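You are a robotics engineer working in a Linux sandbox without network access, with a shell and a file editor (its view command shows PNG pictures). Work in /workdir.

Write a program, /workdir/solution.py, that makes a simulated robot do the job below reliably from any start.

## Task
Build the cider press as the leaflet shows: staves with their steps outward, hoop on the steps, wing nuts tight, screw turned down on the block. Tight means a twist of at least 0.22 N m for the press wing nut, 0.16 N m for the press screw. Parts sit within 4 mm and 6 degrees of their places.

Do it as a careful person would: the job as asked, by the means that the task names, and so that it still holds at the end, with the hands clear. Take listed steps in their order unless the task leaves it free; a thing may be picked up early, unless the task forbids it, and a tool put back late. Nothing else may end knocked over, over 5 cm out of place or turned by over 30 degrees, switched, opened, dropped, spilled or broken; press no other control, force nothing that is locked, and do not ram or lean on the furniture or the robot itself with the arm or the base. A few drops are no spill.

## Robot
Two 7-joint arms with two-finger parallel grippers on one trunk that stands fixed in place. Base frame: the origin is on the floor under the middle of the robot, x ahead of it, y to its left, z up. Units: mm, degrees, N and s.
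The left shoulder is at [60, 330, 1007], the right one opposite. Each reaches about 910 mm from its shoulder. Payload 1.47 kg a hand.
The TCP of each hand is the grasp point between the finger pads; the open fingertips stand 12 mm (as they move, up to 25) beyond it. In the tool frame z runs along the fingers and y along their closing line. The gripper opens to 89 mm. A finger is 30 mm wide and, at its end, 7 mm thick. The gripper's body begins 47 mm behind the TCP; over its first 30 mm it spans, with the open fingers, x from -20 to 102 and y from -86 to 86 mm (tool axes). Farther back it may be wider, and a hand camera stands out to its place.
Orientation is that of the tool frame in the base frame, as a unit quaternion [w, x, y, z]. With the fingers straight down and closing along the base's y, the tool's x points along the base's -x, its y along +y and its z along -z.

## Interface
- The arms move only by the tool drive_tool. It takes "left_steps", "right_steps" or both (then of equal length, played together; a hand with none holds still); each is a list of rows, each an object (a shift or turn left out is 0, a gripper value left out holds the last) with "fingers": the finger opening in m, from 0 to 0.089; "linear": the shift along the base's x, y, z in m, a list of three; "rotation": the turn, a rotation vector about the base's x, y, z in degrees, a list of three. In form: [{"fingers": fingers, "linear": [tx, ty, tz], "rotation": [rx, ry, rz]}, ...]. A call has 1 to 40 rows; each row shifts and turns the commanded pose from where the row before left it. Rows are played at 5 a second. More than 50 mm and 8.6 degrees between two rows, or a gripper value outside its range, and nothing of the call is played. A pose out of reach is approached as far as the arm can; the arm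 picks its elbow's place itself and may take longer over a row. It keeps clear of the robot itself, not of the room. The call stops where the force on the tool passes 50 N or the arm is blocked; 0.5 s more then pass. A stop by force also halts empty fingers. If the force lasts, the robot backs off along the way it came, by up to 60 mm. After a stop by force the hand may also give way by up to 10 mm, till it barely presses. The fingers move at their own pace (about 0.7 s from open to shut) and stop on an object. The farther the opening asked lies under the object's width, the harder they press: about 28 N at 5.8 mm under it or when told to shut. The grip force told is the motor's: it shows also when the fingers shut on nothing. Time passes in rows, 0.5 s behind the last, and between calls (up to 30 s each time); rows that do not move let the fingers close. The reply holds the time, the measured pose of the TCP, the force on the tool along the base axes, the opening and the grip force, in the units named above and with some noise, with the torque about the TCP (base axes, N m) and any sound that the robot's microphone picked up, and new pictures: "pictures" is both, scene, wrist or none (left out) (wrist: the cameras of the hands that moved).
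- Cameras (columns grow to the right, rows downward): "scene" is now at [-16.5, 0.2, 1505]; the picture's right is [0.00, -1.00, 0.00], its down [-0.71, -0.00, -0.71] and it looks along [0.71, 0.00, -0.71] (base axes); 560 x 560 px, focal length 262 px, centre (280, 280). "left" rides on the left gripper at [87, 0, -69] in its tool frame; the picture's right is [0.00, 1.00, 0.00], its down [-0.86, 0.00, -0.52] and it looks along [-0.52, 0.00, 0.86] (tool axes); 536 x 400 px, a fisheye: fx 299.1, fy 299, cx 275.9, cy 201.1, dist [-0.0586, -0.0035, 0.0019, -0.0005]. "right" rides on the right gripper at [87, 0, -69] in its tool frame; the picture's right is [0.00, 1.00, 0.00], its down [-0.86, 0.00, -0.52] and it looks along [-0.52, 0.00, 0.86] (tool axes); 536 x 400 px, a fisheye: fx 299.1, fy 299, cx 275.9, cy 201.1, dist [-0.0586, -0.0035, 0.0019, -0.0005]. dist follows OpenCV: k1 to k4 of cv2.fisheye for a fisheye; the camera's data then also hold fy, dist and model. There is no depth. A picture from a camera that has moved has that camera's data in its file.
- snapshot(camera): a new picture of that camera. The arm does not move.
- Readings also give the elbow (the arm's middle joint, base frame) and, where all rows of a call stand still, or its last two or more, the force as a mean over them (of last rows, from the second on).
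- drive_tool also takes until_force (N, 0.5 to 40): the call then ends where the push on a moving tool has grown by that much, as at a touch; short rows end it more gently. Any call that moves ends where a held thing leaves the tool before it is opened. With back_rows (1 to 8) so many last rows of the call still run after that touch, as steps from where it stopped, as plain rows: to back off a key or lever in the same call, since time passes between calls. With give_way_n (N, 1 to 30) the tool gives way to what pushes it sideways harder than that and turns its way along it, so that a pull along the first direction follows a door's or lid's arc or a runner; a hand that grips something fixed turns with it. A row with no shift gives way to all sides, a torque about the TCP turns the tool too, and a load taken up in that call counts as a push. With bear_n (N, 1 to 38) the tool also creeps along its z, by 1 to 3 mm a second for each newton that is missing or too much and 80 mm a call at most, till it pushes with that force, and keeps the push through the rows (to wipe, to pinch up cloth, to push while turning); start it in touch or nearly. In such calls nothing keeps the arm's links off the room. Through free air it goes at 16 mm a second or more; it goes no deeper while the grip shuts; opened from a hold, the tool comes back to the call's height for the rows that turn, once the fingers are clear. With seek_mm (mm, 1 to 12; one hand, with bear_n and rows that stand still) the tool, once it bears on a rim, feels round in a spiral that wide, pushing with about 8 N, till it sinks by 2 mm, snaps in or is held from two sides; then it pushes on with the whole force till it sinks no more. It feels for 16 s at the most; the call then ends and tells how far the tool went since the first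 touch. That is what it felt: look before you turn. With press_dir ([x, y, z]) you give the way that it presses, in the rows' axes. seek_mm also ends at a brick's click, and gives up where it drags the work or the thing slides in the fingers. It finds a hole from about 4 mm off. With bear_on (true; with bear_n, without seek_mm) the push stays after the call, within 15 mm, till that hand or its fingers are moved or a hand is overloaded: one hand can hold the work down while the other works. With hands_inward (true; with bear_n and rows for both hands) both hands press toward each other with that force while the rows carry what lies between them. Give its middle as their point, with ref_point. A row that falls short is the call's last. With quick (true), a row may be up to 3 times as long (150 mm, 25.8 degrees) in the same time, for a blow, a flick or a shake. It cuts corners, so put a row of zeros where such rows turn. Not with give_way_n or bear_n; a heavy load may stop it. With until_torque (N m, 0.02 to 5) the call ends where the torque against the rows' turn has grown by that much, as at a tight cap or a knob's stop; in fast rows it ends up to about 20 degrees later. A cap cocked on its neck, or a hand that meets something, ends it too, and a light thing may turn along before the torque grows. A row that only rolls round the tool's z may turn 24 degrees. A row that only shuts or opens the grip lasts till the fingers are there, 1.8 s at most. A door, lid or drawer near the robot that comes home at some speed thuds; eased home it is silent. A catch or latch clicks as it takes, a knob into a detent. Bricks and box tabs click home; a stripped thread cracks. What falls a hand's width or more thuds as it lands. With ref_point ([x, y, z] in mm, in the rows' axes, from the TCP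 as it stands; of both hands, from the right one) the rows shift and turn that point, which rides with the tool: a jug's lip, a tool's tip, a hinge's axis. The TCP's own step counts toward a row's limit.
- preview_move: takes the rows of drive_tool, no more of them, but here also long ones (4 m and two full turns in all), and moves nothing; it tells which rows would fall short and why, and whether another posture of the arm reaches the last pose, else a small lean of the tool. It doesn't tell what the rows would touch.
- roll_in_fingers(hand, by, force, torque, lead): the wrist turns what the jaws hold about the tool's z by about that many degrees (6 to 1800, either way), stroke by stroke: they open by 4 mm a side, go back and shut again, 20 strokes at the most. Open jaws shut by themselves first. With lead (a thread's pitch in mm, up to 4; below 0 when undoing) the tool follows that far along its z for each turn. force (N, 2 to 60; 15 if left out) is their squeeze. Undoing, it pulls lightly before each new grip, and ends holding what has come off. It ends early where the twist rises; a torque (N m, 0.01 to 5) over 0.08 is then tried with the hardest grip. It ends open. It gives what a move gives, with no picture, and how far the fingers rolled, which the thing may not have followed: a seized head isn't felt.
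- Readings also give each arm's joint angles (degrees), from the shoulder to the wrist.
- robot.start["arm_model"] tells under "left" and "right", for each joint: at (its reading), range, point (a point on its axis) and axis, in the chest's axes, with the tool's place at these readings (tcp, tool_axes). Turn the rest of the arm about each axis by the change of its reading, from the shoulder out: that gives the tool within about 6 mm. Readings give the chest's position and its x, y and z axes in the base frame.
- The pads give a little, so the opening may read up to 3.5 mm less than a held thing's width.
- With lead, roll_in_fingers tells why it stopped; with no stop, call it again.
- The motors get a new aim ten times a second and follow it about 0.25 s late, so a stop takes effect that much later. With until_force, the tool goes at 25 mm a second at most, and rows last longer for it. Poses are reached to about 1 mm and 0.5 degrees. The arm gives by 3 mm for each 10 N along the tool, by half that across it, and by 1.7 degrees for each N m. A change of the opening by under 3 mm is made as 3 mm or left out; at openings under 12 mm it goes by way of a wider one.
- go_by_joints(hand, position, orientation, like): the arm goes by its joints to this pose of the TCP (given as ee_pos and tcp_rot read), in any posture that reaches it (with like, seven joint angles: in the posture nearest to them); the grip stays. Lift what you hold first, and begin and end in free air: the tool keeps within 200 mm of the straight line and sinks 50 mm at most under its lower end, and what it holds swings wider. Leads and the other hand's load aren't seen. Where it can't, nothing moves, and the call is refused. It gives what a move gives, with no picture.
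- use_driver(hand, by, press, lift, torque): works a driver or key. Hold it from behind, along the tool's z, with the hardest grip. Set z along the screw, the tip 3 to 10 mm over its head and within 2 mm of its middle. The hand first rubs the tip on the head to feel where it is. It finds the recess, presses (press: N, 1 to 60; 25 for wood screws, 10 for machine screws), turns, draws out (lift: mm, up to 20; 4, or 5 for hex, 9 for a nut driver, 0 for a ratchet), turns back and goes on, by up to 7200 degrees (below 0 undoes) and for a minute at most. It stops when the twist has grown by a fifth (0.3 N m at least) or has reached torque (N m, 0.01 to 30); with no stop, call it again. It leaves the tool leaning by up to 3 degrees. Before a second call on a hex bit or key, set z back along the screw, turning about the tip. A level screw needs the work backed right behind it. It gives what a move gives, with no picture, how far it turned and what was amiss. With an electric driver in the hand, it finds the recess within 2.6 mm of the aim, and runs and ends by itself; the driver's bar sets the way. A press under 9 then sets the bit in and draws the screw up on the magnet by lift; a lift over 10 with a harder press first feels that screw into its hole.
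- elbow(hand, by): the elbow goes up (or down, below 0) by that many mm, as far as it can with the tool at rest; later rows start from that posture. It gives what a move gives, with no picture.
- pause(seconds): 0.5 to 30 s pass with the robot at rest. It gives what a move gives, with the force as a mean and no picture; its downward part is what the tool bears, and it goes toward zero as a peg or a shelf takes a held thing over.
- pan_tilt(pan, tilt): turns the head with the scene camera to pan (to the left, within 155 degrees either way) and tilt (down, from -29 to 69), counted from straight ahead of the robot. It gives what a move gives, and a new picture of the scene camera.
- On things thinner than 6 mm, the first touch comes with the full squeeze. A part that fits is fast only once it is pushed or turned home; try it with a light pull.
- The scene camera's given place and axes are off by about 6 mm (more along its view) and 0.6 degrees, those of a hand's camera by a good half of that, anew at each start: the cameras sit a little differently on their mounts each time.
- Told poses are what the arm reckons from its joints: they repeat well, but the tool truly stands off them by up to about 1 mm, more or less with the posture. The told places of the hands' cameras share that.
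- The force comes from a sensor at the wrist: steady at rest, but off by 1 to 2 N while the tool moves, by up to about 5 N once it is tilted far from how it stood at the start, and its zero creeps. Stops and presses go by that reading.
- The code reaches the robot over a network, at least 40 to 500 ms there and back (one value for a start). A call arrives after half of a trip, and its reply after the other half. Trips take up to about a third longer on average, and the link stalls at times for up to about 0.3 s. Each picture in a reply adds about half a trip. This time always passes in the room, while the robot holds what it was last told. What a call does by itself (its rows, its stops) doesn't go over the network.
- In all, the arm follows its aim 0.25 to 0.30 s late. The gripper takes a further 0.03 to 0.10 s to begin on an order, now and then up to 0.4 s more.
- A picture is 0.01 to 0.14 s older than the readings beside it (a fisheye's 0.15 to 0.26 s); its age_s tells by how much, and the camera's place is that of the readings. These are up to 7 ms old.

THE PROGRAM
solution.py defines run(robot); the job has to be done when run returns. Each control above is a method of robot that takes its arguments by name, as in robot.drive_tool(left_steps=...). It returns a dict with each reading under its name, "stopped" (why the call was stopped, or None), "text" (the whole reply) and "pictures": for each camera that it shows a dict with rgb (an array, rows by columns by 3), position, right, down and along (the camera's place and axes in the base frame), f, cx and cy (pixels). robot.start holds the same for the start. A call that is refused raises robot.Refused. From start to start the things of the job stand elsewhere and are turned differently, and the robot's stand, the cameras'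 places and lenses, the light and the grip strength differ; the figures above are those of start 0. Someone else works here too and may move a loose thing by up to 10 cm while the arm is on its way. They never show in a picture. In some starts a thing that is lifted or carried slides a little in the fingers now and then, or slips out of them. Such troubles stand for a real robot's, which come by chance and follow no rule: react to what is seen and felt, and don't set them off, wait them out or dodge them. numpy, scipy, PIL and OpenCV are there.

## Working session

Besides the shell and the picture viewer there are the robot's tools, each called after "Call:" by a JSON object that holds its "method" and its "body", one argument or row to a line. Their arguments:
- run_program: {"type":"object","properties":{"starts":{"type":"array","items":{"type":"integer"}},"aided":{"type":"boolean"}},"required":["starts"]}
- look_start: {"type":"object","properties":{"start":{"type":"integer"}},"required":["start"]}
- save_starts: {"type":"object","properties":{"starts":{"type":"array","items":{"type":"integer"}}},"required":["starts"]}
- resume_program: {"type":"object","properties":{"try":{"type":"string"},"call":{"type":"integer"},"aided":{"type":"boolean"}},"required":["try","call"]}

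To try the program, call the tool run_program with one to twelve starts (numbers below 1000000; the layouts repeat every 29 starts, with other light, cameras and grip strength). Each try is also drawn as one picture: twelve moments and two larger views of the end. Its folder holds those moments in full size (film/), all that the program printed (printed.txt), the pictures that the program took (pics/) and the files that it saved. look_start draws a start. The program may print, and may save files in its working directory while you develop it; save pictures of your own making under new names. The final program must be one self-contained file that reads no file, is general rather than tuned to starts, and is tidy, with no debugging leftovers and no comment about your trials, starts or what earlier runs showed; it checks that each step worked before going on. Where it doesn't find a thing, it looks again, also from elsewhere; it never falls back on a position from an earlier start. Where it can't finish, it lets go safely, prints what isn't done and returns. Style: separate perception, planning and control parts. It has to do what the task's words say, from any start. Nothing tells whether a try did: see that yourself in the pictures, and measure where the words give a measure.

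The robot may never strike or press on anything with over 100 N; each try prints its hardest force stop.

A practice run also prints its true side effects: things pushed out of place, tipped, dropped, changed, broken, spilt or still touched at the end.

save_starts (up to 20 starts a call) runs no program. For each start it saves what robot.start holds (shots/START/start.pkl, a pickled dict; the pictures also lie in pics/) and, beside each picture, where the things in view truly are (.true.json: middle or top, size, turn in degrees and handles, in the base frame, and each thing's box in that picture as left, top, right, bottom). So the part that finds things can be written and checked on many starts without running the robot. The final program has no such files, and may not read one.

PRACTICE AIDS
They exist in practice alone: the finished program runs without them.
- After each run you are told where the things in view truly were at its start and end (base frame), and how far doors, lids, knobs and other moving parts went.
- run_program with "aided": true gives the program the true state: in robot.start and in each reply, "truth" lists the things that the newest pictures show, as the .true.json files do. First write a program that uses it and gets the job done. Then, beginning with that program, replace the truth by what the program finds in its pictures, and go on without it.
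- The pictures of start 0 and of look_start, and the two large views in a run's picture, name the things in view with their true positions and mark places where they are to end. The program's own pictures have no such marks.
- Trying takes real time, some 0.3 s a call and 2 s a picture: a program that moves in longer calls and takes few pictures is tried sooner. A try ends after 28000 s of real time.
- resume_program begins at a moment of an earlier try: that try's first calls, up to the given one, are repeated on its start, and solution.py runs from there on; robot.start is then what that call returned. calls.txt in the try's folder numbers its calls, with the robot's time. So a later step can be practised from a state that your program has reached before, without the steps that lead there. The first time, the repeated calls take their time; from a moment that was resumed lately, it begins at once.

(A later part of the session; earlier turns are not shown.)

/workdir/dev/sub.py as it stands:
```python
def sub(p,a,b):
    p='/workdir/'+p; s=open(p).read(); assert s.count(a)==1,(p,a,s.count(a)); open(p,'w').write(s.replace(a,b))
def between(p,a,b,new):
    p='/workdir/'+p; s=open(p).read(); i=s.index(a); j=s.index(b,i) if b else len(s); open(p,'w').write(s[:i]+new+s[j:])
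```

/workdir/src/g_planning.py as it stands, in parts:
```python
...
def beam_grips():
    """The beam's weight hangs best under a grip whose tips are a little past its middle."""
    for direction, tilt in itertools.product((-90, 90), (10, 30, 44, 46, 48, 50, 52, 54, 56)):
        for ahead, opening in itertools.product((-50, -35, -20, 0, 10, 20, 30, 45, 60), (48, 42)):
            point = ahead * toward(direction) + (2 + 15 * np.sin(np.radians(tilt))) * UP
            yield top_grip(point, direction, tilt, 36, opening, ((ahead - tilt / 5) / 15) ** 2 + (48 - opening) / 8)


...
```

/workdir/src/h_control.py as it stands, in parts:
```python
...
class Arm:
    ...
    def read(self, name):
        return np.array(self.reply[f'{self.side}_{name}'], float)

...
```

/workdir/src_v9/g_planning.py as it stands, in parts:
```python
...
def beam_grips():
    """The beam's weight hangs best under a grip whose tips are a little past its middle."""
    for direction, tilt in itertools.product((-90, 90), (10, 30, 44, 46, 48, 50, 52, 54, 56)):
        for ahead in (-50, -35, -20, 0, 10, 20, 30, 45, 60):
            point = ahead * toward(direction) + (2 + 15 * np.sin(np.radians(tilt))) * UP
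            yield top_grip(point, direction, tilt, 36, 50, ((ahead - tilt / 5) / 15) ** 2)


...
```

```bash
cd /workdir; cat > /tmp/e5.py <<'E'
exec(open('dev/sub.py').read())
sub('src/g_planning.py','''        for ahead, opening in itertools.product((-50, -35, -20, 0, 10, 20, 30, 45, 60), (48, 42)):
''','''        for ahead in (-50, -35, -20, 0, 10, 20, 30, 45, 60):
''')
sub('src/g_planning.py','36, opening, ((ahead - tilt / 5) / 15) ** 2 + (48 - opening) / 8)','36, 43, ((ahead - tilt / 5) / 15) ** 2)')
E
python3 /tmp/e5.py; grep -h 'see HOOP\|take hoop\|== step 1[2-5]' runs/031_start32/log.txt | sed -e 's/  */ /g' | cut -c1-120 | head -40; for d in runs/031_*; do awk '/== step 12 /{f=1} f&&/set_down ->/{print; exit}' $d/log.txt; done | sed -e 's/  */ /g'
```

```text
 42 75 see HOOP 12 d [ 2.7 0.5 -0. -0. 0. -0.5] s0.76 a0.77 n2490 at [845. 341.8 751.6] lean0
 42 75 see HOOP 12 d [ 2.8 0.5 -0. -0. 0. -1.4] s0.65 a0.59 n2546 at [845. 341.8 751.6] lean0
 42 75 see HOOP 12 d [ 2.8 0.5 -0. -0. 0. 0.3] s0.64 a0.56 n2579 at [845. 341.8 751.6] lean0
 42 75 see HOOP 12 d [ 2.8 0.5 -0. -0. 0. 1.4] s0.67 a0.61 n2492 at [845. 341.8 751.6] lean0
 475 955 see HOOP 12 d [ 0.1 0.2 -0.6 -0.1 0. -0.1] s0.77 a0.78 n2482 at [845.1 342. 751. ] lean0
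 475 955 == step 12 HOOP real 1570
 476 955 take hoop left [845. 341.8 751.6] lean0 to [744.9 10.2 856.6] e24 h39>40 tilt25>25 w5 drop18 st583/588 real 158
 480 976 see HOOP 1 d [ 0.1 -0.1 0.6 -0. 0. -0.2] s0.73 a0.82 n725
 487 987 see HOOP 1 d [ 0.9 0.4 -1.2 -1.4 0.1 -0.8] s0.88 a0.73 n706
 492 1005 see HOOP 1 d [-2.7 -0.3 3.1 0.4 -1.3 1.8] s0.80 a0.73 n716
 492 1005 see HOOP 1 d [-2.7 -0.2 3.2 0.3 -1.4 1.8] s0.80 a0.70 n714
 492 1005 see HOOP 1 d [ 0.6 -0.4 -4.1 2. -1.3 -1.7] s0.89 a0.79 n714
 492 1005 see HOOP 1 d [ 4. -0.6 -11.3 2. -1.3 -1.7] s0.88 a0.79 n712
 492 1005 see HOOP 1 d [-5.7 -1.3 0.8 2.5 -0.5 1.9] s0.39 a0.57 n595
 492 1005 see HOOP 1 d [-3.1 -0.4 -3.5 0.9 0.2 1.2] s0.42 a0.56 n590
 492 1005 see HOOP 1 d [-2.7 -0.2 3.2 2. -1.3 -1.7] s0.88 a0.79 n713
 492 1005 see HOOP 1 d [ 1.5 -0.4 -5.9 1. -1.4 0.5] s0.80 a0.73 n717
 499 1016 see HOOP 1 d [-0.5 -0.6 0.4 -0.3 -0.1 -1.5] s0.77 a0.70 n524
 499 1016 see HOOP 1 d [-0.9 0.5 -0.3 -0.5 -0.1 -0.8] s0.29 a0.51 n609
 499 1016 see HOOP 1 d [ -2.6 2.7 -13.6 4.4 -1.4 2.8] s0.60 a0.67 n518
 499 1016 == step 13 BLOCK real 1649
 527 1072 == step 14 BEAM real 1701
 563 1134 == step 15 COLLAR real 1761
 621 1229 see HOOP 12 d [-0.6 -0.5 -1.2 0.2 -0. 4. ] s0.73 a0.79 n2913 at [744.3 9.7 866.3] lean0
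 639 1278 == step 15 COLLAR real 1867
 688 1355 see HOOP 11 d [-0.2 -0.5 -1.9 0.4 -0. 4. ] s0.72 a0.78 n2463 at [744.7 9.6 865.7] lean0
 763 1516 see HOOP 12 d [-0.9 -0.6 -1. 0. 0.1 3.9] s0.73 a0.74 n2871 at [744. 9.6 866.6] lean0
 817 1626 see HOOP 11 d [-0.5 -0.7 -1.4 0.1 -0.1 3.8] s0.75 a0.78 n2350 at [744.3 9.5 866.2] lean0
 835 1658 == step 15 COLLAR real 2474
1396 2620 see HOOP 12 d [-0.5 -0.5 -1.4 0.3 -0. 3.9] s0.74 a0.79 n2815 at [744.4 9.7 866.2] lean0
 485 965 set_down -> [-0.9 0.5 0. 0. -0.2 0.4]
 499 1016 set_down -> [-0.5 -0.6 0.4 -0.3 -0.1 -1.5]
 530 1195 set_down -> [-0.7 0.8 -0.9 1.4 -1.2 0. ]
 439 901 set_down -> [-0.4 -1.4 -0.6 -0.1 -0.1 -0.3]
 434 1041 set_down -> [-1.1 0.9 1.1 0.1 0.2 0.4]
 446 1004 set_down -> [-1.2 -0.4 0. -0.3 0.4 -0.5]
 673 1343 set_down -> [-0.6 -1.6 0.2 -0.2 0.1 -0.3]
 448 934 set_down -> [-1.8 1.4 -0.4 0.1 -0.8 -0.8]
 470 957 set_down -> [-1. -1.8 0.2 0.3 0. -0.2]
 437 948 set_down -> [-0.7 1.7 -0.1 0. -0.3 0.2]
```

```bash
cd /workdir && ls && wc -l src/*.py && cat build.py
```

```text
__pycache__
build.py
dev
pics
runs
shots
solution.py
src
src_v4
src_v9
start0
v
   279 src/a_geometry.py
    97 src/b_shapes.py
   247 src/c_camera.py
    70 src/d_calibrate.py
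   226 src/e_search.py
   223 src/f_bench.py
   576 src/g_planning.py
   172 src/h_control.py
   108 src/i_lookout.py
   259 src/j_handler.py
   129 src/k_fork.py
   147 src/l_job.py
  2533 total
#!/usr/bin/env python3
"""build.py -> final solution.py;   build.py dbg ["last=5,drop={step:row},only=[steps],state=('run',step)"] -> with the development wrapper"""
import sys,glob,base64,pickle,zlib
s=''.join(open(f).read() for f in sorted(glob.glob('/workdir/src/[a-z]_*.py')))
if len(sys.argv)>1:
    o=eval('dict(%s)'%(sys.argv[2] if len(sys.argv)>2 else ''))
    if 'state' in o:
        raw=open(f'/workdir/runs/{o["state"][0]}/state{o["state"][1]:04d}.pkl','rb').read(); print('resume at call',o['state'][1]); o['state']=base64.b64encode(raw)
    s+=f'\nOPT={o!r}\n'+open('/workdir/dev/dbg.py').read()
else: s=''.join(l for l in s.splitlines(True) if '# DEV' not in l)
open('/workdir/solution.py','w').write(s); compile(s,'solution.py','exec')
```

```bash
cd /workdir && cat src/f_bench.py
```

```text
# ======================================================================================
# Perception: what stands where
# ======================================================================================

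STANDING = (4, 4, 0.01, 0.01, 0.01, 4)      # spread of a guess for a thing that stands on the table


class Trouble(Exception):
    """A step did not go as planned."""


class Thing:
    def __init__(self, shape, pose, holder=None):
        self.shape, self.pose, self.holder = shape, pose, holder
        self.fitted = self.doubtful = False
        self.mishaps = collections.Counter()        # how often each arm and grip has failed on it

    @property
    def middle(self):
        return carry(self.pose, self.shape.middle)


def joined(group):
    """The shape of things together, in the frame of the first."""
    if len(group) == 1:
        return group[0].shape
    back = inverse(group[0].pose)
    return Shape(*[piece for thing in group for piece in thing.shape.placed(back @ thing.pose)],
                 period=max(thing.shape.period for thing in group))


def relocate(group, pose):
    """Moves things together so that the first comes to a pose."""
    change = pose @ inverse(group[0].pose)
    for thing in group:
        thing.pose = change @ thing.pose


class Bench:
    """The table and all that is known to be on it."""

    def __init__(self, press, supplies):
        self.press = Thing(PRESS, press)
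        self.height = press[2, 3]
        self.things = [self.press]
        self.lost = []          # groups of things that are still to be found
        self.palettes = {}
        for shape in supplies:
            holder, contents = CONTENTS.get(shape, (shape, []))
            holder = Thing(holder, np.eye(4))
            self.lost.append([holder] + [Thing(part, at, holder) for part, at in contents])

    def loose(self, shape):
        return [thing for thing in self.things if thing.shape is shape and not thing.fitted]

    def on_press(self, thing):
        points = carry(inverse(self.press.pose) @ thing.pose, thing.shape.skin())
        return (np.abs(points[:, :2]) < PRESS.pieces[0].half[:2] - 5).all(1).any()

    def strays(self):
        """Loose parts that lie on the press."""
        return [thing for shape in PARTS for thing in self.loose(shape) if self.on_press(thing)]

    def group(self, thing):
        """The things that move as one with this: a holder and all that stands in it, the holder first."""
        holder = thing.holder or thing
        return [holder] + [other for other in self.things if other.holder is holder]

    def lose(self, group):
        group[0].holder, group[0].fitted, group[0].doubtful = None, False, False
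        self.things = [thing for thing in self.things if thing not in group]
        self.lost.append(group)

    def restore(self, group, pose):
        relocate(group, pose)
        self.lost.remove(group)
        self.things += group

    def ground(self):
        """Sets the things that seem to be just over or in the table's top exactly on it."""
        for thing in self.things:
            height = carry(thing.pose, thing.shape.skin(3.0))[:, 2].min() - self.height
            if thing.shape in PARTS and not thing.holder and height < 2.5:
                thing.pose = moved(thing.pose, -height * UP)

    def blockers(self, *skip):
        return [(thing.shape, thing.pose) for thing in self.things if thing not in skip]

    def around(self, point, reach, skip=()):
        return [thing for thing in self.things
                if thing not in skip and np.linalg.norm(thing.middle - point) < reach + thing.shape.size]

    def apart(self, points, skip, far):
        """How far the points stay from the things, or `far` if that is less."""
        middle = (points.min(0) + points.max(0)) / 2
        for thing in self.around(middle, np.linalg.norm(points.max(0) - middle) + far, skip):
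            far = thing.shape.gap(carry(inverse(thing.pose), points), far)
        return far

    def room(self, shape, pose, skip=(), far=50.0, step=7.0):
        """How far a shape at a pose stays from the table and from the things."""
        points = carry(pose, shape.skin(step))
        return self.apart(points, skip, min(far, points[:, 2].min() - self.height))

    def fine_room(self, shape, pose, skip=(), far=12.0):
        """The same, exact enough for fingers that reach in between parts."""
        least = self.room(shape, pose, skip, far, 3.0)
        for thing in self.around(pose[:3, 3], 80, skip) if least > 0 else ():
            least = shape.gap(carry(inverse(pose) @ thing.pose, thing.shape.skin()), least)
        return least

    def standing(self, pictures, shape):
        """The best sighting of a further thing of this shape that stands on the table, or None."""
        blockers = self.blockers()
        guesses = proposals(pictures, shape, shift(z=self.height), WORK_AREA, blockers, 4 if shape.size > 90 else 2)
        sightings = [Sighting(pictures, shape, pose, STANDING, blockers) for _, pose in guesses]
        sightings = [seen for seen in sightings
                     if seen.quality > SURE and self.room(shape, seen.pose, far=0, step=4.0) > -2]
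        return max(sightings, key=lambda seen: seen.quality, default=None)

    def take_stock(self, pictures, groups):
        """Looks for lost things that stand on the table, large ones first."""
        for group in sorted(groups, key=lambda group: -joined(group).size):
            seen = self.standing(pictures, joined(group))
            if seen:
                self.restore(group, seen.pose)

    def check(self, pictures, group):
        """Follows a thing, with what it holds, as far as it has shifted, or counts it as lost."""
        thing, blockers = group[0], self.blockers(group[0])
        seen = Sighting(pictures, thing.shape, thing.pose, (1.5, 1.5, 0.3, 0.1, 0.1, 1.5), blockers)
        if thing.fitted and seen.quality < SURE:
            unmoved = Sighting(pictures, thing.shape, thing.pose, (0.2, 0.2, 0.2, 0.05, 0.05, 0.2), blockers)
            seen = max(seen, unmoved, key=lambda seen: seen.quality)
        if seen.count < 25:
            return
        if seen.quality < SURE / 2 or not (seen.sharp or thing.fitted):
            self.lose(group)
        elif not thing.fitted and np.linalg.norm(carry(seen.pose, thing.shape.middle) - thing.middle) > 1.5:
            relocate(group, seen.pose)

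    def charts(self, pictures):
        return [Chart(picture, self.blockers(), self.height) for picture in pictures]

    def hunches(self, pictures, thing):
        """Poses in which a lost part may lie, well apart; good fits near its last place come first."""
        (near, far), (right, left) = WORK_AREA
        shape, poses = thing.shape, []
        traces = Traces(self.charts(pictures), self.palettes, shape,
                        (near, right, self.height), (far, left, self.height + 290), 4.0)
        seen = self.standing(pictures, shape)
        guesses = [(worth - np.linalg.norm((carry(pose, shape.middle) - thing.middle)[:2]) / 800, pose)
                   for worth, pose in ([(1, seen.pose)] if seen else []) + traces.guesses() if worth > 0.15]
        for _, pose in sorted(guesses, key=lambda guess: -guess[0]):
            gaps = [np.linalg.norm(carry(other, shape.middle) - carry(pose, shape.middle)) for other in poses]
            if min(gaps, default=np.inf) > 50 and self.room(shape, pose) < 22:
                poses.append(pose)
        return poses

    def berths(self, shape):
        """The places for a part in racks, stands and the press, turned in the ways that they allow."""
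        turns = range(0, 180, 30) if shape in (NUT, SCREW) else (0, 180)
        return [thing.pose @ at @ spin(z=turn) for thing in self.things for part, at in BERTHS.get(thing.shape, [])
                for turn in turns if part is shape]

    def clashes(self, shape, pose):
        """Whether a shape at a pose would reach into something solid; a holder has holes where its parts go."""
        points = carry(pose, shape.skin(4.0))
        holders = [thing for thing in self.things if thing.shape in BERTHS or thing.shape is BEAM]
        for part, at in [(part, thing.pose @ at) for thing in holders for part, at in BERTHS.get(thing.shape, [])]:
            points = points[part.distance(carry(inverse(at), points)) > 4.5]
        return self.room(shape, pose, holders, 0, 4.0) < -4 or (len(points) > 0 and self.apart(points, (), 0) < -4)

    def settled(self, shape, pose):
        """The pose raised or lowered a little to rest on what is under it; as it is, if nothing is near."""
        clear = [rise for rise in np.arange(-8, 8.1, 0.5)
                 if self.room(shape, moved(pose, rise * UP), (), 1, 3.0) > -0.3]
        return moved(pose, clear[0] * UP) if clear and clear[0] > -8 else pose

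    def pin_down(self, pictures, shape, hunch):
        """The best sighting of a lost part that lies any way round near a hunch, or None."""
        def sight(pose):
            return Sighting(pictures, shape, pose, (2, 2, 2, *turns), blockers, pose @ shift(*shape.middle))

        def likelihood(seen):
            return 0.02 * (lean(seen.pose) < 30) - 0.1 * (lean(seen.pose) > 125) - self.clashes(shape, seen.pose)

        def view_by_view(seen):
            """The quality with each picture free to shift a little, as the arm's reckoning is not exact."""
            views = [Sighting([picture], shape, seen.pose, (0.8, 0.8, 0.8, 0.2, 0.2, 0.2), blockers)
                     for picture in pictures]
            count = sum(view.count for view in views)
            return seen.agreement * sum(view.support * view.count for view in views) / max(20, count)

        middle, reach, blockers = carry(hunch, shape.middle), shape.size + 25, self.blockers()
        low = np.maximum(middle - reach, [-np.inf, -np.inf, self.height])
        traces = Traces(self.charts(pictures), self.palettes, shape, low, middle + reach, max(1.2, reach / 50))
        turns = np.minimum(10, 150 / shape.levers)
        seen = max(map(sight, [hunch, *traces.variants(60)]), key=lambda seen: seen.quality + likelihood(seen))
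        others = [sight(seen.pose @ flip @ shift(z=along * shape.size))
                  for flip in shape.flips() for along in (-0.11, 0, 0.11)]
        others += [Sighting(pictures, shape, pose, (0.7, 0.7, 0.5, 0.3, 0.3, 11 if shape in SHINY else 1), blockers)
                   for pose in self.berths(shape) if np.linalg.norm(carry(pose, shape.middle) - middle) < 30]
        seen = max([seen, *others], key=lambda seen: (seen.quality + view_by_view(seen)) / 2 + likelihood(seen))
        if not seen.sharp or self.clashes(shape, seen.pose):
            return None
        level = shape.levelled(seen.pose)
        if np.linalg.norm(turn_between(level, seen.pose)) < 8:
            for pose, rise, share in ((level, 1, 0.95), (self.settled(shape, level), 0.1, 0.8)):
                flat = Sighting(pictures, shape, pose, (1, 1, rise, 0.01, 0.01, 2), blockers)
                seen = flat if flat.quality > share * seen.quality else seen
        return seen


def find_press(pictures, height):
    """The pose of the press with its long side across the robot's view, or None."""
    guesses = proposals(pictures, PRESS, shift(z=height), WORK_AREA, [], 2)
    seen = max((Sighting(pictures, PRESS, pose, (5, 5, 5, 0.01, 0.01, 3), []) for _, pose in guesses),
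               key=lambda seen: seen.support)
    turn = heading(seen.pose)
    return seen.pose @ spin(z=wrap(turn, 180) - turn) if seen.support > 0.35 else None
```

```bash
cd /workdir && cat src/l_job.py src/j_handler.py
```

```text
# ======================================================================================
# Control: the job
# ======================================================================================

MOST_TRIES = 14     # moves and looks round that may go by without a step getting done
SETBACKS = (Trouble, ValueError, IndexError, np.linalg.LinAlgError)     # a fit fails where a picture shows too little


class Step:
    def __init__(self, shape, place):
        self.shape, self.place, self.kind = shape, place, KINDS[shape]
        self.seats = [Seat(place @ spin(z=turn), self.kind.entry) for turn in self.kind.turns]
        self.thing, self.tight = None, False

    @property
    def done(self):
        return self.thing is not None and (self.tight or self.shape not in THREADS)

    def seated(self, pose):
        """The exact pose of a part that is seen in this step's place, or None; it cannot be lower than its seat."""
        off = inverse(self.place) @ pose
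        turn, sunk = heading(off), 0.0
        if self.shape in THREADS:
            sunk = np.clip(off[2, 3], -THREADS[self.shape].run, 2)
        elif self.shape.period > ROUND:
            turn -= wrap(turn, self.shape.period)
        exact = shift(z=sunk) @ spin(z=turn)
        x, y, z = carry(off, self.shape.middle) - carry(exact, self.shape.middle)
        apart = np.linalg.norm([x, y, z if z > 0 else z / 2.5])
        return self.place @ exact if apart < 3.2 and np.linalg.norm(turn_between(exact, off)) < 5 else None

    def update(self, bench):
        """Notes whether the part has left its place, or one has come to it."""
        if self.thing and not self.thing.fitted:
            self.thing, self.tight = None, False
        for thing in bench.loose(self.shape):
            pose = None if self.thing else self.seated(thing.pose)
            if pose is not None:
                self.thing, thing.pose, thing.fitted = thing, pose, True


class Job:
    def __init__(self, robot):
        self.rig = Rig(robot)
        self.lookout = Lookout(self.rig)
        self.handler, self.steps = None, []

    def begin(self, scatter):
        self.lookout.survey(scatter)
        self.handler = Handler(self.rig)
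        self.steps = [Step(shape, self.rig.bench.press.pose @ place) for shape, place in LEAFLET_STEPS]

    def choose(self, step):
        """The best move toward a step; what has fallen onto the press comes first."""
        def seats_for(things):
            others = [thing for thing in bench.things if thing in things or thing not in strays]
            free = bench.apart(carry(step.place, step.shape.skin()), others, 2) > 1
            return step.seats if free and things[0].shape is step.shape else []

        bench, strays = self.rig.bench, self.rig.bench.strays()
        parts = [thing for thing in bench.loose(step.shape) if thing not in strays]
        for things in [[thing] for thing in strays] + ([parts] if parts and seats_for(parts) else []):
            for move in Mover(bench, KINDS[things[0].shape]).plans(things, seats_for(things)):
                if self.handler.can_make(move):
                    return move
        for thing in parts:
            thing.doubtful = not thing.holder
        raise Trouble(f'no {step.kind.name} can be brought to its place')

    def advance(self, step):
        if step.thing:
            step.tight = Fork(self.rig, step.thing, step.place).screw_home()
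            return
        self.rig.bench.ground()
        move = self.choose(step)
        self.handler.make(move)
        step.update(self.rig.bench)
        if isinstance(move, Push):
            raise Trouble(f'the {move.kind.name} had to be pushed out into the open')
        if move.seat in step.seats and not step.thing:
            move.thing.mishaps[move.side, move.grip] += 1
            raise Trouble(f'the {step.kind.name} does not sit in its place')

    def free_hands(self):
        for arm in self.rig.arms.values():
            if arm.load:
                self.handler.put_away(arm)
            elif not arm.is_home and arm.pose[2, 3] < arm.home[2, 3] - 40:
                arm.feel(arm.raised(APPROACH), 15)

    def review(self, scatter):
        self.free_hands()
        self.lookout.review(scatter)
        for step in self.steps:
            step.update(self.rig.bench)

    def note(self, trouble):
        print(f'setback: {trouble}')
        for arm in self.rig.arms.values():
            if arm.load and isinstance(trouble, Dropped):
                self.rig.bench.lose([arm.load])
                arm.load = None

    def work(self):
        """Does the steps in order. After a setback, when the staves stand and at the end it looks everything over."""
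        unsure, tries, most_done = False, 0, 0
        while tries < MOST_TRIES:
            left = [step for step in self.steps if not step.done]
            try:
                if not self.steps:
                    self.begin(15 * min(tries, 2))
                elif unsure:
                    self.review(15 * min(tries, 4))
                    unsure = False
                elif left:
                    self.advance(left[0])
                    unsure = left[0].done and (len(left) == 1 or left[1].shape is HOOP)
                else:
                    return
            except SETBACKS as trouble:
                self.note(trouble)
                unsure = bool(self.steps)
            done = sum(step.done for step in self.steps)
            tries, most_done = (0, done) if done > most_done else (tries + 1, most_done)

    def finish(self):
        """Leaves the hands empty and clear, and tells what is not done."""
        for last in (False, False, True) if self.steps else ():
            try:
                for arm in self.rig.arms.values():
                    if arm.load:
                        self.handler.abandon(arm) if last else self.handler.put_away(arm)
                self.rig.park()
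            except SETBACKS as trouble:
                self.note(trouble)
        left = [step.kind.name for step in self.steps if not step.done] if self.steps else ['everything']
        print('not done: ' + ', '.join(left) if left else 'the press is built')


def run(robot):
    job = Job(robot)
    try:
        job.work()
    finally:
        job.finish()


# ======================================================================================
# Control: taking parts and setting them down
# ======================================================================================

# Spreads of a held part's pose along the tool's axes: as it was taken, after a slide, and after a swing.
IN_HAND, SLID, SWUNG = (1.2, 0.4, 1.2, 0.4, 1, 0.4), (2.5, 0.5, 2.5, 0.7, 2.5, 0.7), (4, 1, 4, 2, 9, 2)
# Narrow and wide spreads of a part's pose where it was set down.
IN_SEAT, ON_TABLE = ((1, 1, 1, 0.7, 0.7, 1), (2, 2, 6, 3, 3, 3)), ((1.5, 1.5, 0.4, 0.1, 0.1, 2), STANDING)


class Missed(Trouble):
    """A thing did not lie as it was thought to."""


def hole_search(pitch, ahead):
    """Sideways offsets at which to try a hole, nearest first; a part is least sure along the fingers' width."""
    spots = [pitch * (i * toward(0) + j * toward(60)) for i in range(-6, 7) for j in range(-6, 7)]
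    return carry(spin(z=ahead), sorted(spots, key=lambda spot: round(np.hypot(spot[0] / 1.3, spot[1]), 2)))


class Handler:
    def __init__(self, rig):
        self.rig, self.bench = rig, rig.bench

    def see(self, picture, group, guess, spreads):
        """A group of things in a picture, sought ever wider round a guess; None if it isn't there."""
        shape, blockers = joined(group), self.bench.blockers(*group)
        sightings = []
        for spread in spreads:
            sightings.append(Sighting([picture], shape, guess, spread, blockers))
            if sightings[-1].support > 0.6 and sightings[-1].quality > SURE:
                break
        seen = max(sightings, key=lambda seen: seen.quality)
        return seen if seen.quality > SURE or (seen.sharp and shape in SHINY) else None

    def check_load(self, arm, steps):
        """Updates how the load sits in the fingers; gives the picture from where the hand then stands.

        Two pictures, one of the steps apart, tell the load's edges from those behind it. A part
        that is seen end on shows too few edges to tell a slide; that is left to the touch.
        """
        def sight(slide, spread):
            guess, play = moved(picture.tool @ arm.taken, -slide * UP), KINDS[arm.load.shape].play
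            spread = np.maximum(spread, (0, 0, 0, play, 0, play))
            return Sighting([picture.steadied(first)], arm.load.shape, guess, spread,
                            self.bench.blockers(arm.load), picture.tool @ shift(z=fingertip(arm.opening) - 8))

        first, body = arm.look(), arm.body()
        arm.slide(max((moved(arm.pose, step) for step in steps),
                      key=lambda pose: self.bench.room(body, pose, [arm.load], 8) - min(9, strain(arm.side, pose))), 6)
        picture = arm.look()
        seen = sight(0, IN_HAND)
        if seen.count > 90 and seen.support < 0.8:
            other = max([sight(slide, SLID) for slide in range(0, 33, 8)] + [sight(slide, SWUNG) for slide in (0, 10)],
                        key=lambda other: other.support)
            if other.support > max(0.68, seen.support + 0.12):
                seen, arm.taken = other, inverse(picture.tool) @ other.pose
        clear = seen.count > 90 and seen.support > (0.6 if seen.count > 135 else 0.75)
        arm.held = inverse(picture.tool) @ seen.pose if clear else arm.taken
        arm.load.pose = picture.tool @ arm.held
        return picture

    def offset(self, picture):
        """How far the press seems shifted from this posture of the arm, whose reckoning is not exact."""
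        press = self.bench.press
        seen = Sighting([picture], PRESS, press.pose, (0.8, 0.8, 0.4, 0.02, 0.02, 0.02), self.bench.blockers(press))
        return seen.pose @ inverse(press.pose) if seen.support > 0.3 else np.eye(4)

    def can_make(self, move):
        """Whether the robot agrees that the arm reaches all the stops of a move, if need be from its home posture."""
        arm = self.rig.arms[move.side]
        self.rig.park(but=arm)
        if isinstance(move, Push):
            stops = [withdrawn(move.start, APPROACH), move.start, move.end]
        else:
            stops = [] if arm.load else [withdrawn(move.thing.pose @ move.grip.pose, rise) for rise in (APPROACH, 0)]
            seated = move.seat.pose @ move.grip.pose
            stops += [moved(seated, rise * UP) for rise in (move.seat.entry + HOVER, move.drop)]
        stops = [state_of(move.side, stop) for stop in stops]
        if arm.reaches(waypoints([arm.state, *stops])):
            return True
        if arm.load or arm.is_home:
            return False
        self.rig.park()
        return arm.reaches(waypoints([arm.state, *stops]))

    def make(self, move):
        if isinstance(move, Push):
            return self.push(move)
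        try:
            self.take(move)
            self.set_down(move)
        except Trouble as trouble:
            move.thing.mishaps[move.side, move.grip] += 1
            move.thing.doubtful = (isinstance(trouble, Missed) and not move.thing.holder) or len(move.thing.mishaps) > 1
            raise

    def push(self, push):
        arm = self.rig.arms[push.side]
        push.thing.mishaps[push.side, push] += 1
        self.rig.go(arm, withdrawn(push.start, APPROACH), 0)
        if arm.feel(push.start):
            arm.feel(push.end, 9)
            relocate([push.thing], moved(push.thing.pose, 0.7 * (arm.pose - push.start)[:3, 3]))
            arm.slide(blend(arm.pose, push.start, 0.1))

    # ---- taking

    def aim_at(self, arm, move):
        """Corrects a thing's pose by a look from just over it."""
        thing, picture, group = move.thing, arm.look(), self.bench.group(move.thing)
        seen = self.see(picture, group, group[0].pose, ((1.5, 1.5, 0.5, 0.1, 0.1, 1), (5, 5, 0.5, 0.1, 0.1, 6)))
        if seen is None or not seen.sharp:
            raise Missed(f'the {move.kind.name} is no longer where it was')
        before = group[0].pose
        relocate(group, seen.pose)
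        if thing.holder:
            pose = (self.see(picture, [thing], thing.pose, ((0.4, 0.4, 0.2, 0.15, 0.15, 1),)) or thing).pose
            relocate(group, level_with(seen.pose, before))
            thing.pose = pose

    def take(self, move):
        arm, thing, grip = self.rig.arms[move.side], move.thing, move.grip
        self.rig.go(arm, withdrawn(thing.pose @ grip.pose, APPROACH), grip.opening)
        self.aim_at(arm, move)
        tool = thing.pose @ grip.pose
        arm.slide(withdrawn(tool, APPROACH - 5))
        if not arm.feel(tool) and np.linalg.norm(arm.pose[:3, 3] - tool[:3, 3]) > 2:
            raise Missed(f'the fingers met something over the {move.kind.name}')
        if lowest_tip(tool, grip.width) < self.bench.height + 3:
            arm.feel(moved(arm.pose, -6 * UP), 2.5, 1)
            arm.slide(moved(arm.pose, (fingertip(grip.width) - fingertip(grip.opening) + 0.6) * UP))
        arm.set_fingers(0)
        if not max(-3.5, 1.5 - grip.width) < arm.opening - grip.width < 2.5:
            arm.set_fingers(grip.opening)
            raise Missed(f'the fingers missed the {move.kind.name}')
        # The jaws centre and square the part; the rest of the hand's error stays in the grip.
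        error = inverse(arm.pose) @ tool
        pitch = turn_between(np.eye(4), error)[1]
        arm.held = arm.taken = shift(error[0, 3], 0, error[2, 3]) @ spin(y=pitch) @ inverse(grip.pose)
        arm.load, arm.grip, thing.holder = thing, grip, None
        self.lift(arm)

    def draw_up(self, arm, least, short):
        """Draws the load straight up, to so much short of where it is free of what it stood in."""
        thing = arm.load
        rise = next((rise for rise in range(least, 140, 6)
                     if self.bench.room(thing.shape, moved(thing.pose, (rise - SLIDE) * UP), [thing], 9, 4.0) > 8),
                    least)
        if stretch(arm.side, moved(arm.pose, rise * UP)) > FULL_STRETCH + 4:
            rise = least
        if rise > short and not arm.feel(moved(arm.pose, (rise - short) * UP), 15, 5):
            raise Trouble(f'the {KINDS[thing.shape].name} is stuck')

    def lift(self, arm):
        """Draws the load free and checks how it hangs; one that has slid has to go higher."""
        self.draw_up(arm, 30, 10)
        self.check_load(arm, [10 * UP])
        self.draw_up(arm, 0, 6)

    # ---- setting down

    def height(self, arm, place):
        """How far the load is over a place."""
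        return (arm.pose @ arm.held)[2, 3] - place[2, 3]

    def line_up(self, arm, seat):
        """Brings the load square over a seat, by the camera; gives the seat's pose as seen from there."""
        picture = self.check_load(arm, carry(spin(z=heading(arm.pose)), [[x, y, 2] for x in (-9, 9) for y in (-4, 4)]))
        place = seat.pose
        if seat.holder:
            seen = self.see(picture, [seat.holder], seat.holder.pose, [(1, 1, 0.3, 0.02, 0.02, 0.02)])
            place = (seen or seat.holder).pose @ inverse(seat.holder.pose) @ seat.pose
        elif seat.entry:
            place = self.offset(picture) @ seat.pose
        goal = moved(place, (seat.entry + HOVER - 2) * UP) @ inverse(arm.held)
        arm.slide(level_with(goal, arm.pose) if goal[2, 3] < arm.pose[2, 3] else goal, 6)
        arm.slide(goal, 4)
        return place

    def enter(self, arm, move, place, tries):
        """Feels for the hole round the place where it was seen; tells whether the load went in."""
        entry, rim = move.seat.entry, -np.inf
        bottom = moved(place, (max(entry - 10, move.drop) - 0.5) * UP) @ inverse(arm.held)
        for count, aside in enumerate(hole_search(move.kind.pitch, heading(arm.pose))[:tries]):
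            goal = moved(bottom, aside)
            if count:
                over = moved(arm.pose, 4 * UP)
                arm.follow([moved(arm.pose, 2 * UP), over] + [level_with(goal, over)] * 2)
            arm.feel(goal, 3.5, 2)
            if self.height(arm, place) < max(entry - 4.3, rim - min(entry - 2, 14)):
                return True
            rim = max(rim, min(self.height(arm, place), entry + SLIDE))
        return False

    def lower(self, arm, move, place, idle_force):
        """Lowers the load to where it is let go, giving way to what rubs on it."""
        beyond = 0 if move.drop else 1.5 if move.seat.entry else 8
        for _ in range(5):
            left = self.height(arm, place) - move.drop
            if left < 0.8 or arm.feel(moved(arm.pose, -(left + beyond) * UP), 5 if move.seat.entry else 3.5, 3):
                return
            if self.height(arm, place) - move.drop < 2 or not move.seat.entry:
                return
            arm.rest()
            aside = (arm.read('contact_force') - idle_force) * (1, 1, 0) * 0.15
            arm.slide(moved(arm.pose, np.clip(aside, -1, 1) + 0.8 * UP))

    def let_go(self, arm):
        """Opens the fingers as far as there is room, and draws the hand up, or back if something is over them."""
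        def clearance(goal):
            poses = [blend(arm.pose, goal, share) for share in (0.25, 0.5, 0.75, 1)]
            return min(-2, *(self.bench.fine_room(arm.body(), pose) for pose in poses))

        thing, arm.load = arm.load, None
        openings = np.linspace(arm.grip.opening, arm.grip.width + 5, 4)
        rooms = [self.bench.fine_room(whole_hand(round(opening)), arm.pose, [thing]) for opening in openings]
        arm.set_fingers(next((opening for opening, room in zip(openings, rooms) if room > 2), openings[-1]))
        arm.feel(max((arm.raised(APPROACH), arm.pose @ shift(z=-APPROACH)), key=clearance), 20, 5)

    def set_down(self, move):
        arm, thing, seat = self.rig.arms[move.side], move.thing, move.seat
        self.rig.go(arm, moved(seat.pose, (seat.entry + HOVER) * UP) @ inverse(arm.held))
        for tries in (9, 40 if move.kind.pitch > 1 else 90):
            place = self.line_up(arm, seat)
            arm.rest()
            idle_force = arm.read('contact_force')
            if not seat.entry or self.enter(arm, move, place, tries):
                break
            arm.slide(moved(arm.pose, max(6, seat.entry + HOVER - self.height(arm, place)) * UP), 6)
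        else:
            raise Trouble(f'the {move.kind.name} does not go in')
        self.lower(arm, move, place, idle_force)
        self.let_go(arm)
        picture, spreads = arm.look(), IN_SEAT if seat.entry else ON_TABLE
        sightings = [self.see(picture, [thing], guess, spreads) for guess in (place, thing.pose)[:1 + bool(move.drop)]]
        seen = max((seen for seen in sightings if seen and seen.pose[2, 3] > place[2, 3] - 2.8),
                   key=lambda seen: seen.quality, default=None)
        if seen is None:
            raise Trouble(f'the {move.kind.name} is not where it was set down')
        thing.pose, thing.holder = seat.pose @ inverse(place) @ seen.pose, seat.holder

    def put_away(self, arm):
        """Sets the load down on a free spot."""
        self.lift(arm)
        grip = Grip(inverse(arm.held), arm.grip.width, arm.grip.opening)
        moves = Mover(self.bench, KINDS[arm.load.shape]).put_downs(arm.side, arm.load, grip)
        moves = list(itertools.islice(filter(self.can_make, moves), 2))
        if not moves:
            raise Trouble(f'there is no place to put the {KINDS[arm.load.shape].name} down')
        self.set_down(moves[self.rig.dice.integers(len(moves))])

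    def abandon(self, arm):
        """Lowers the load till it rests on whatever is under it, and lets go."""
        height = carry(arm.load.pose, arm.load.shape.skin())[:, 2].min() - self.bench.height
        arm.feel(moved(arm.pose, -(height + 3) * UP))
        self.let_go(arm)
```

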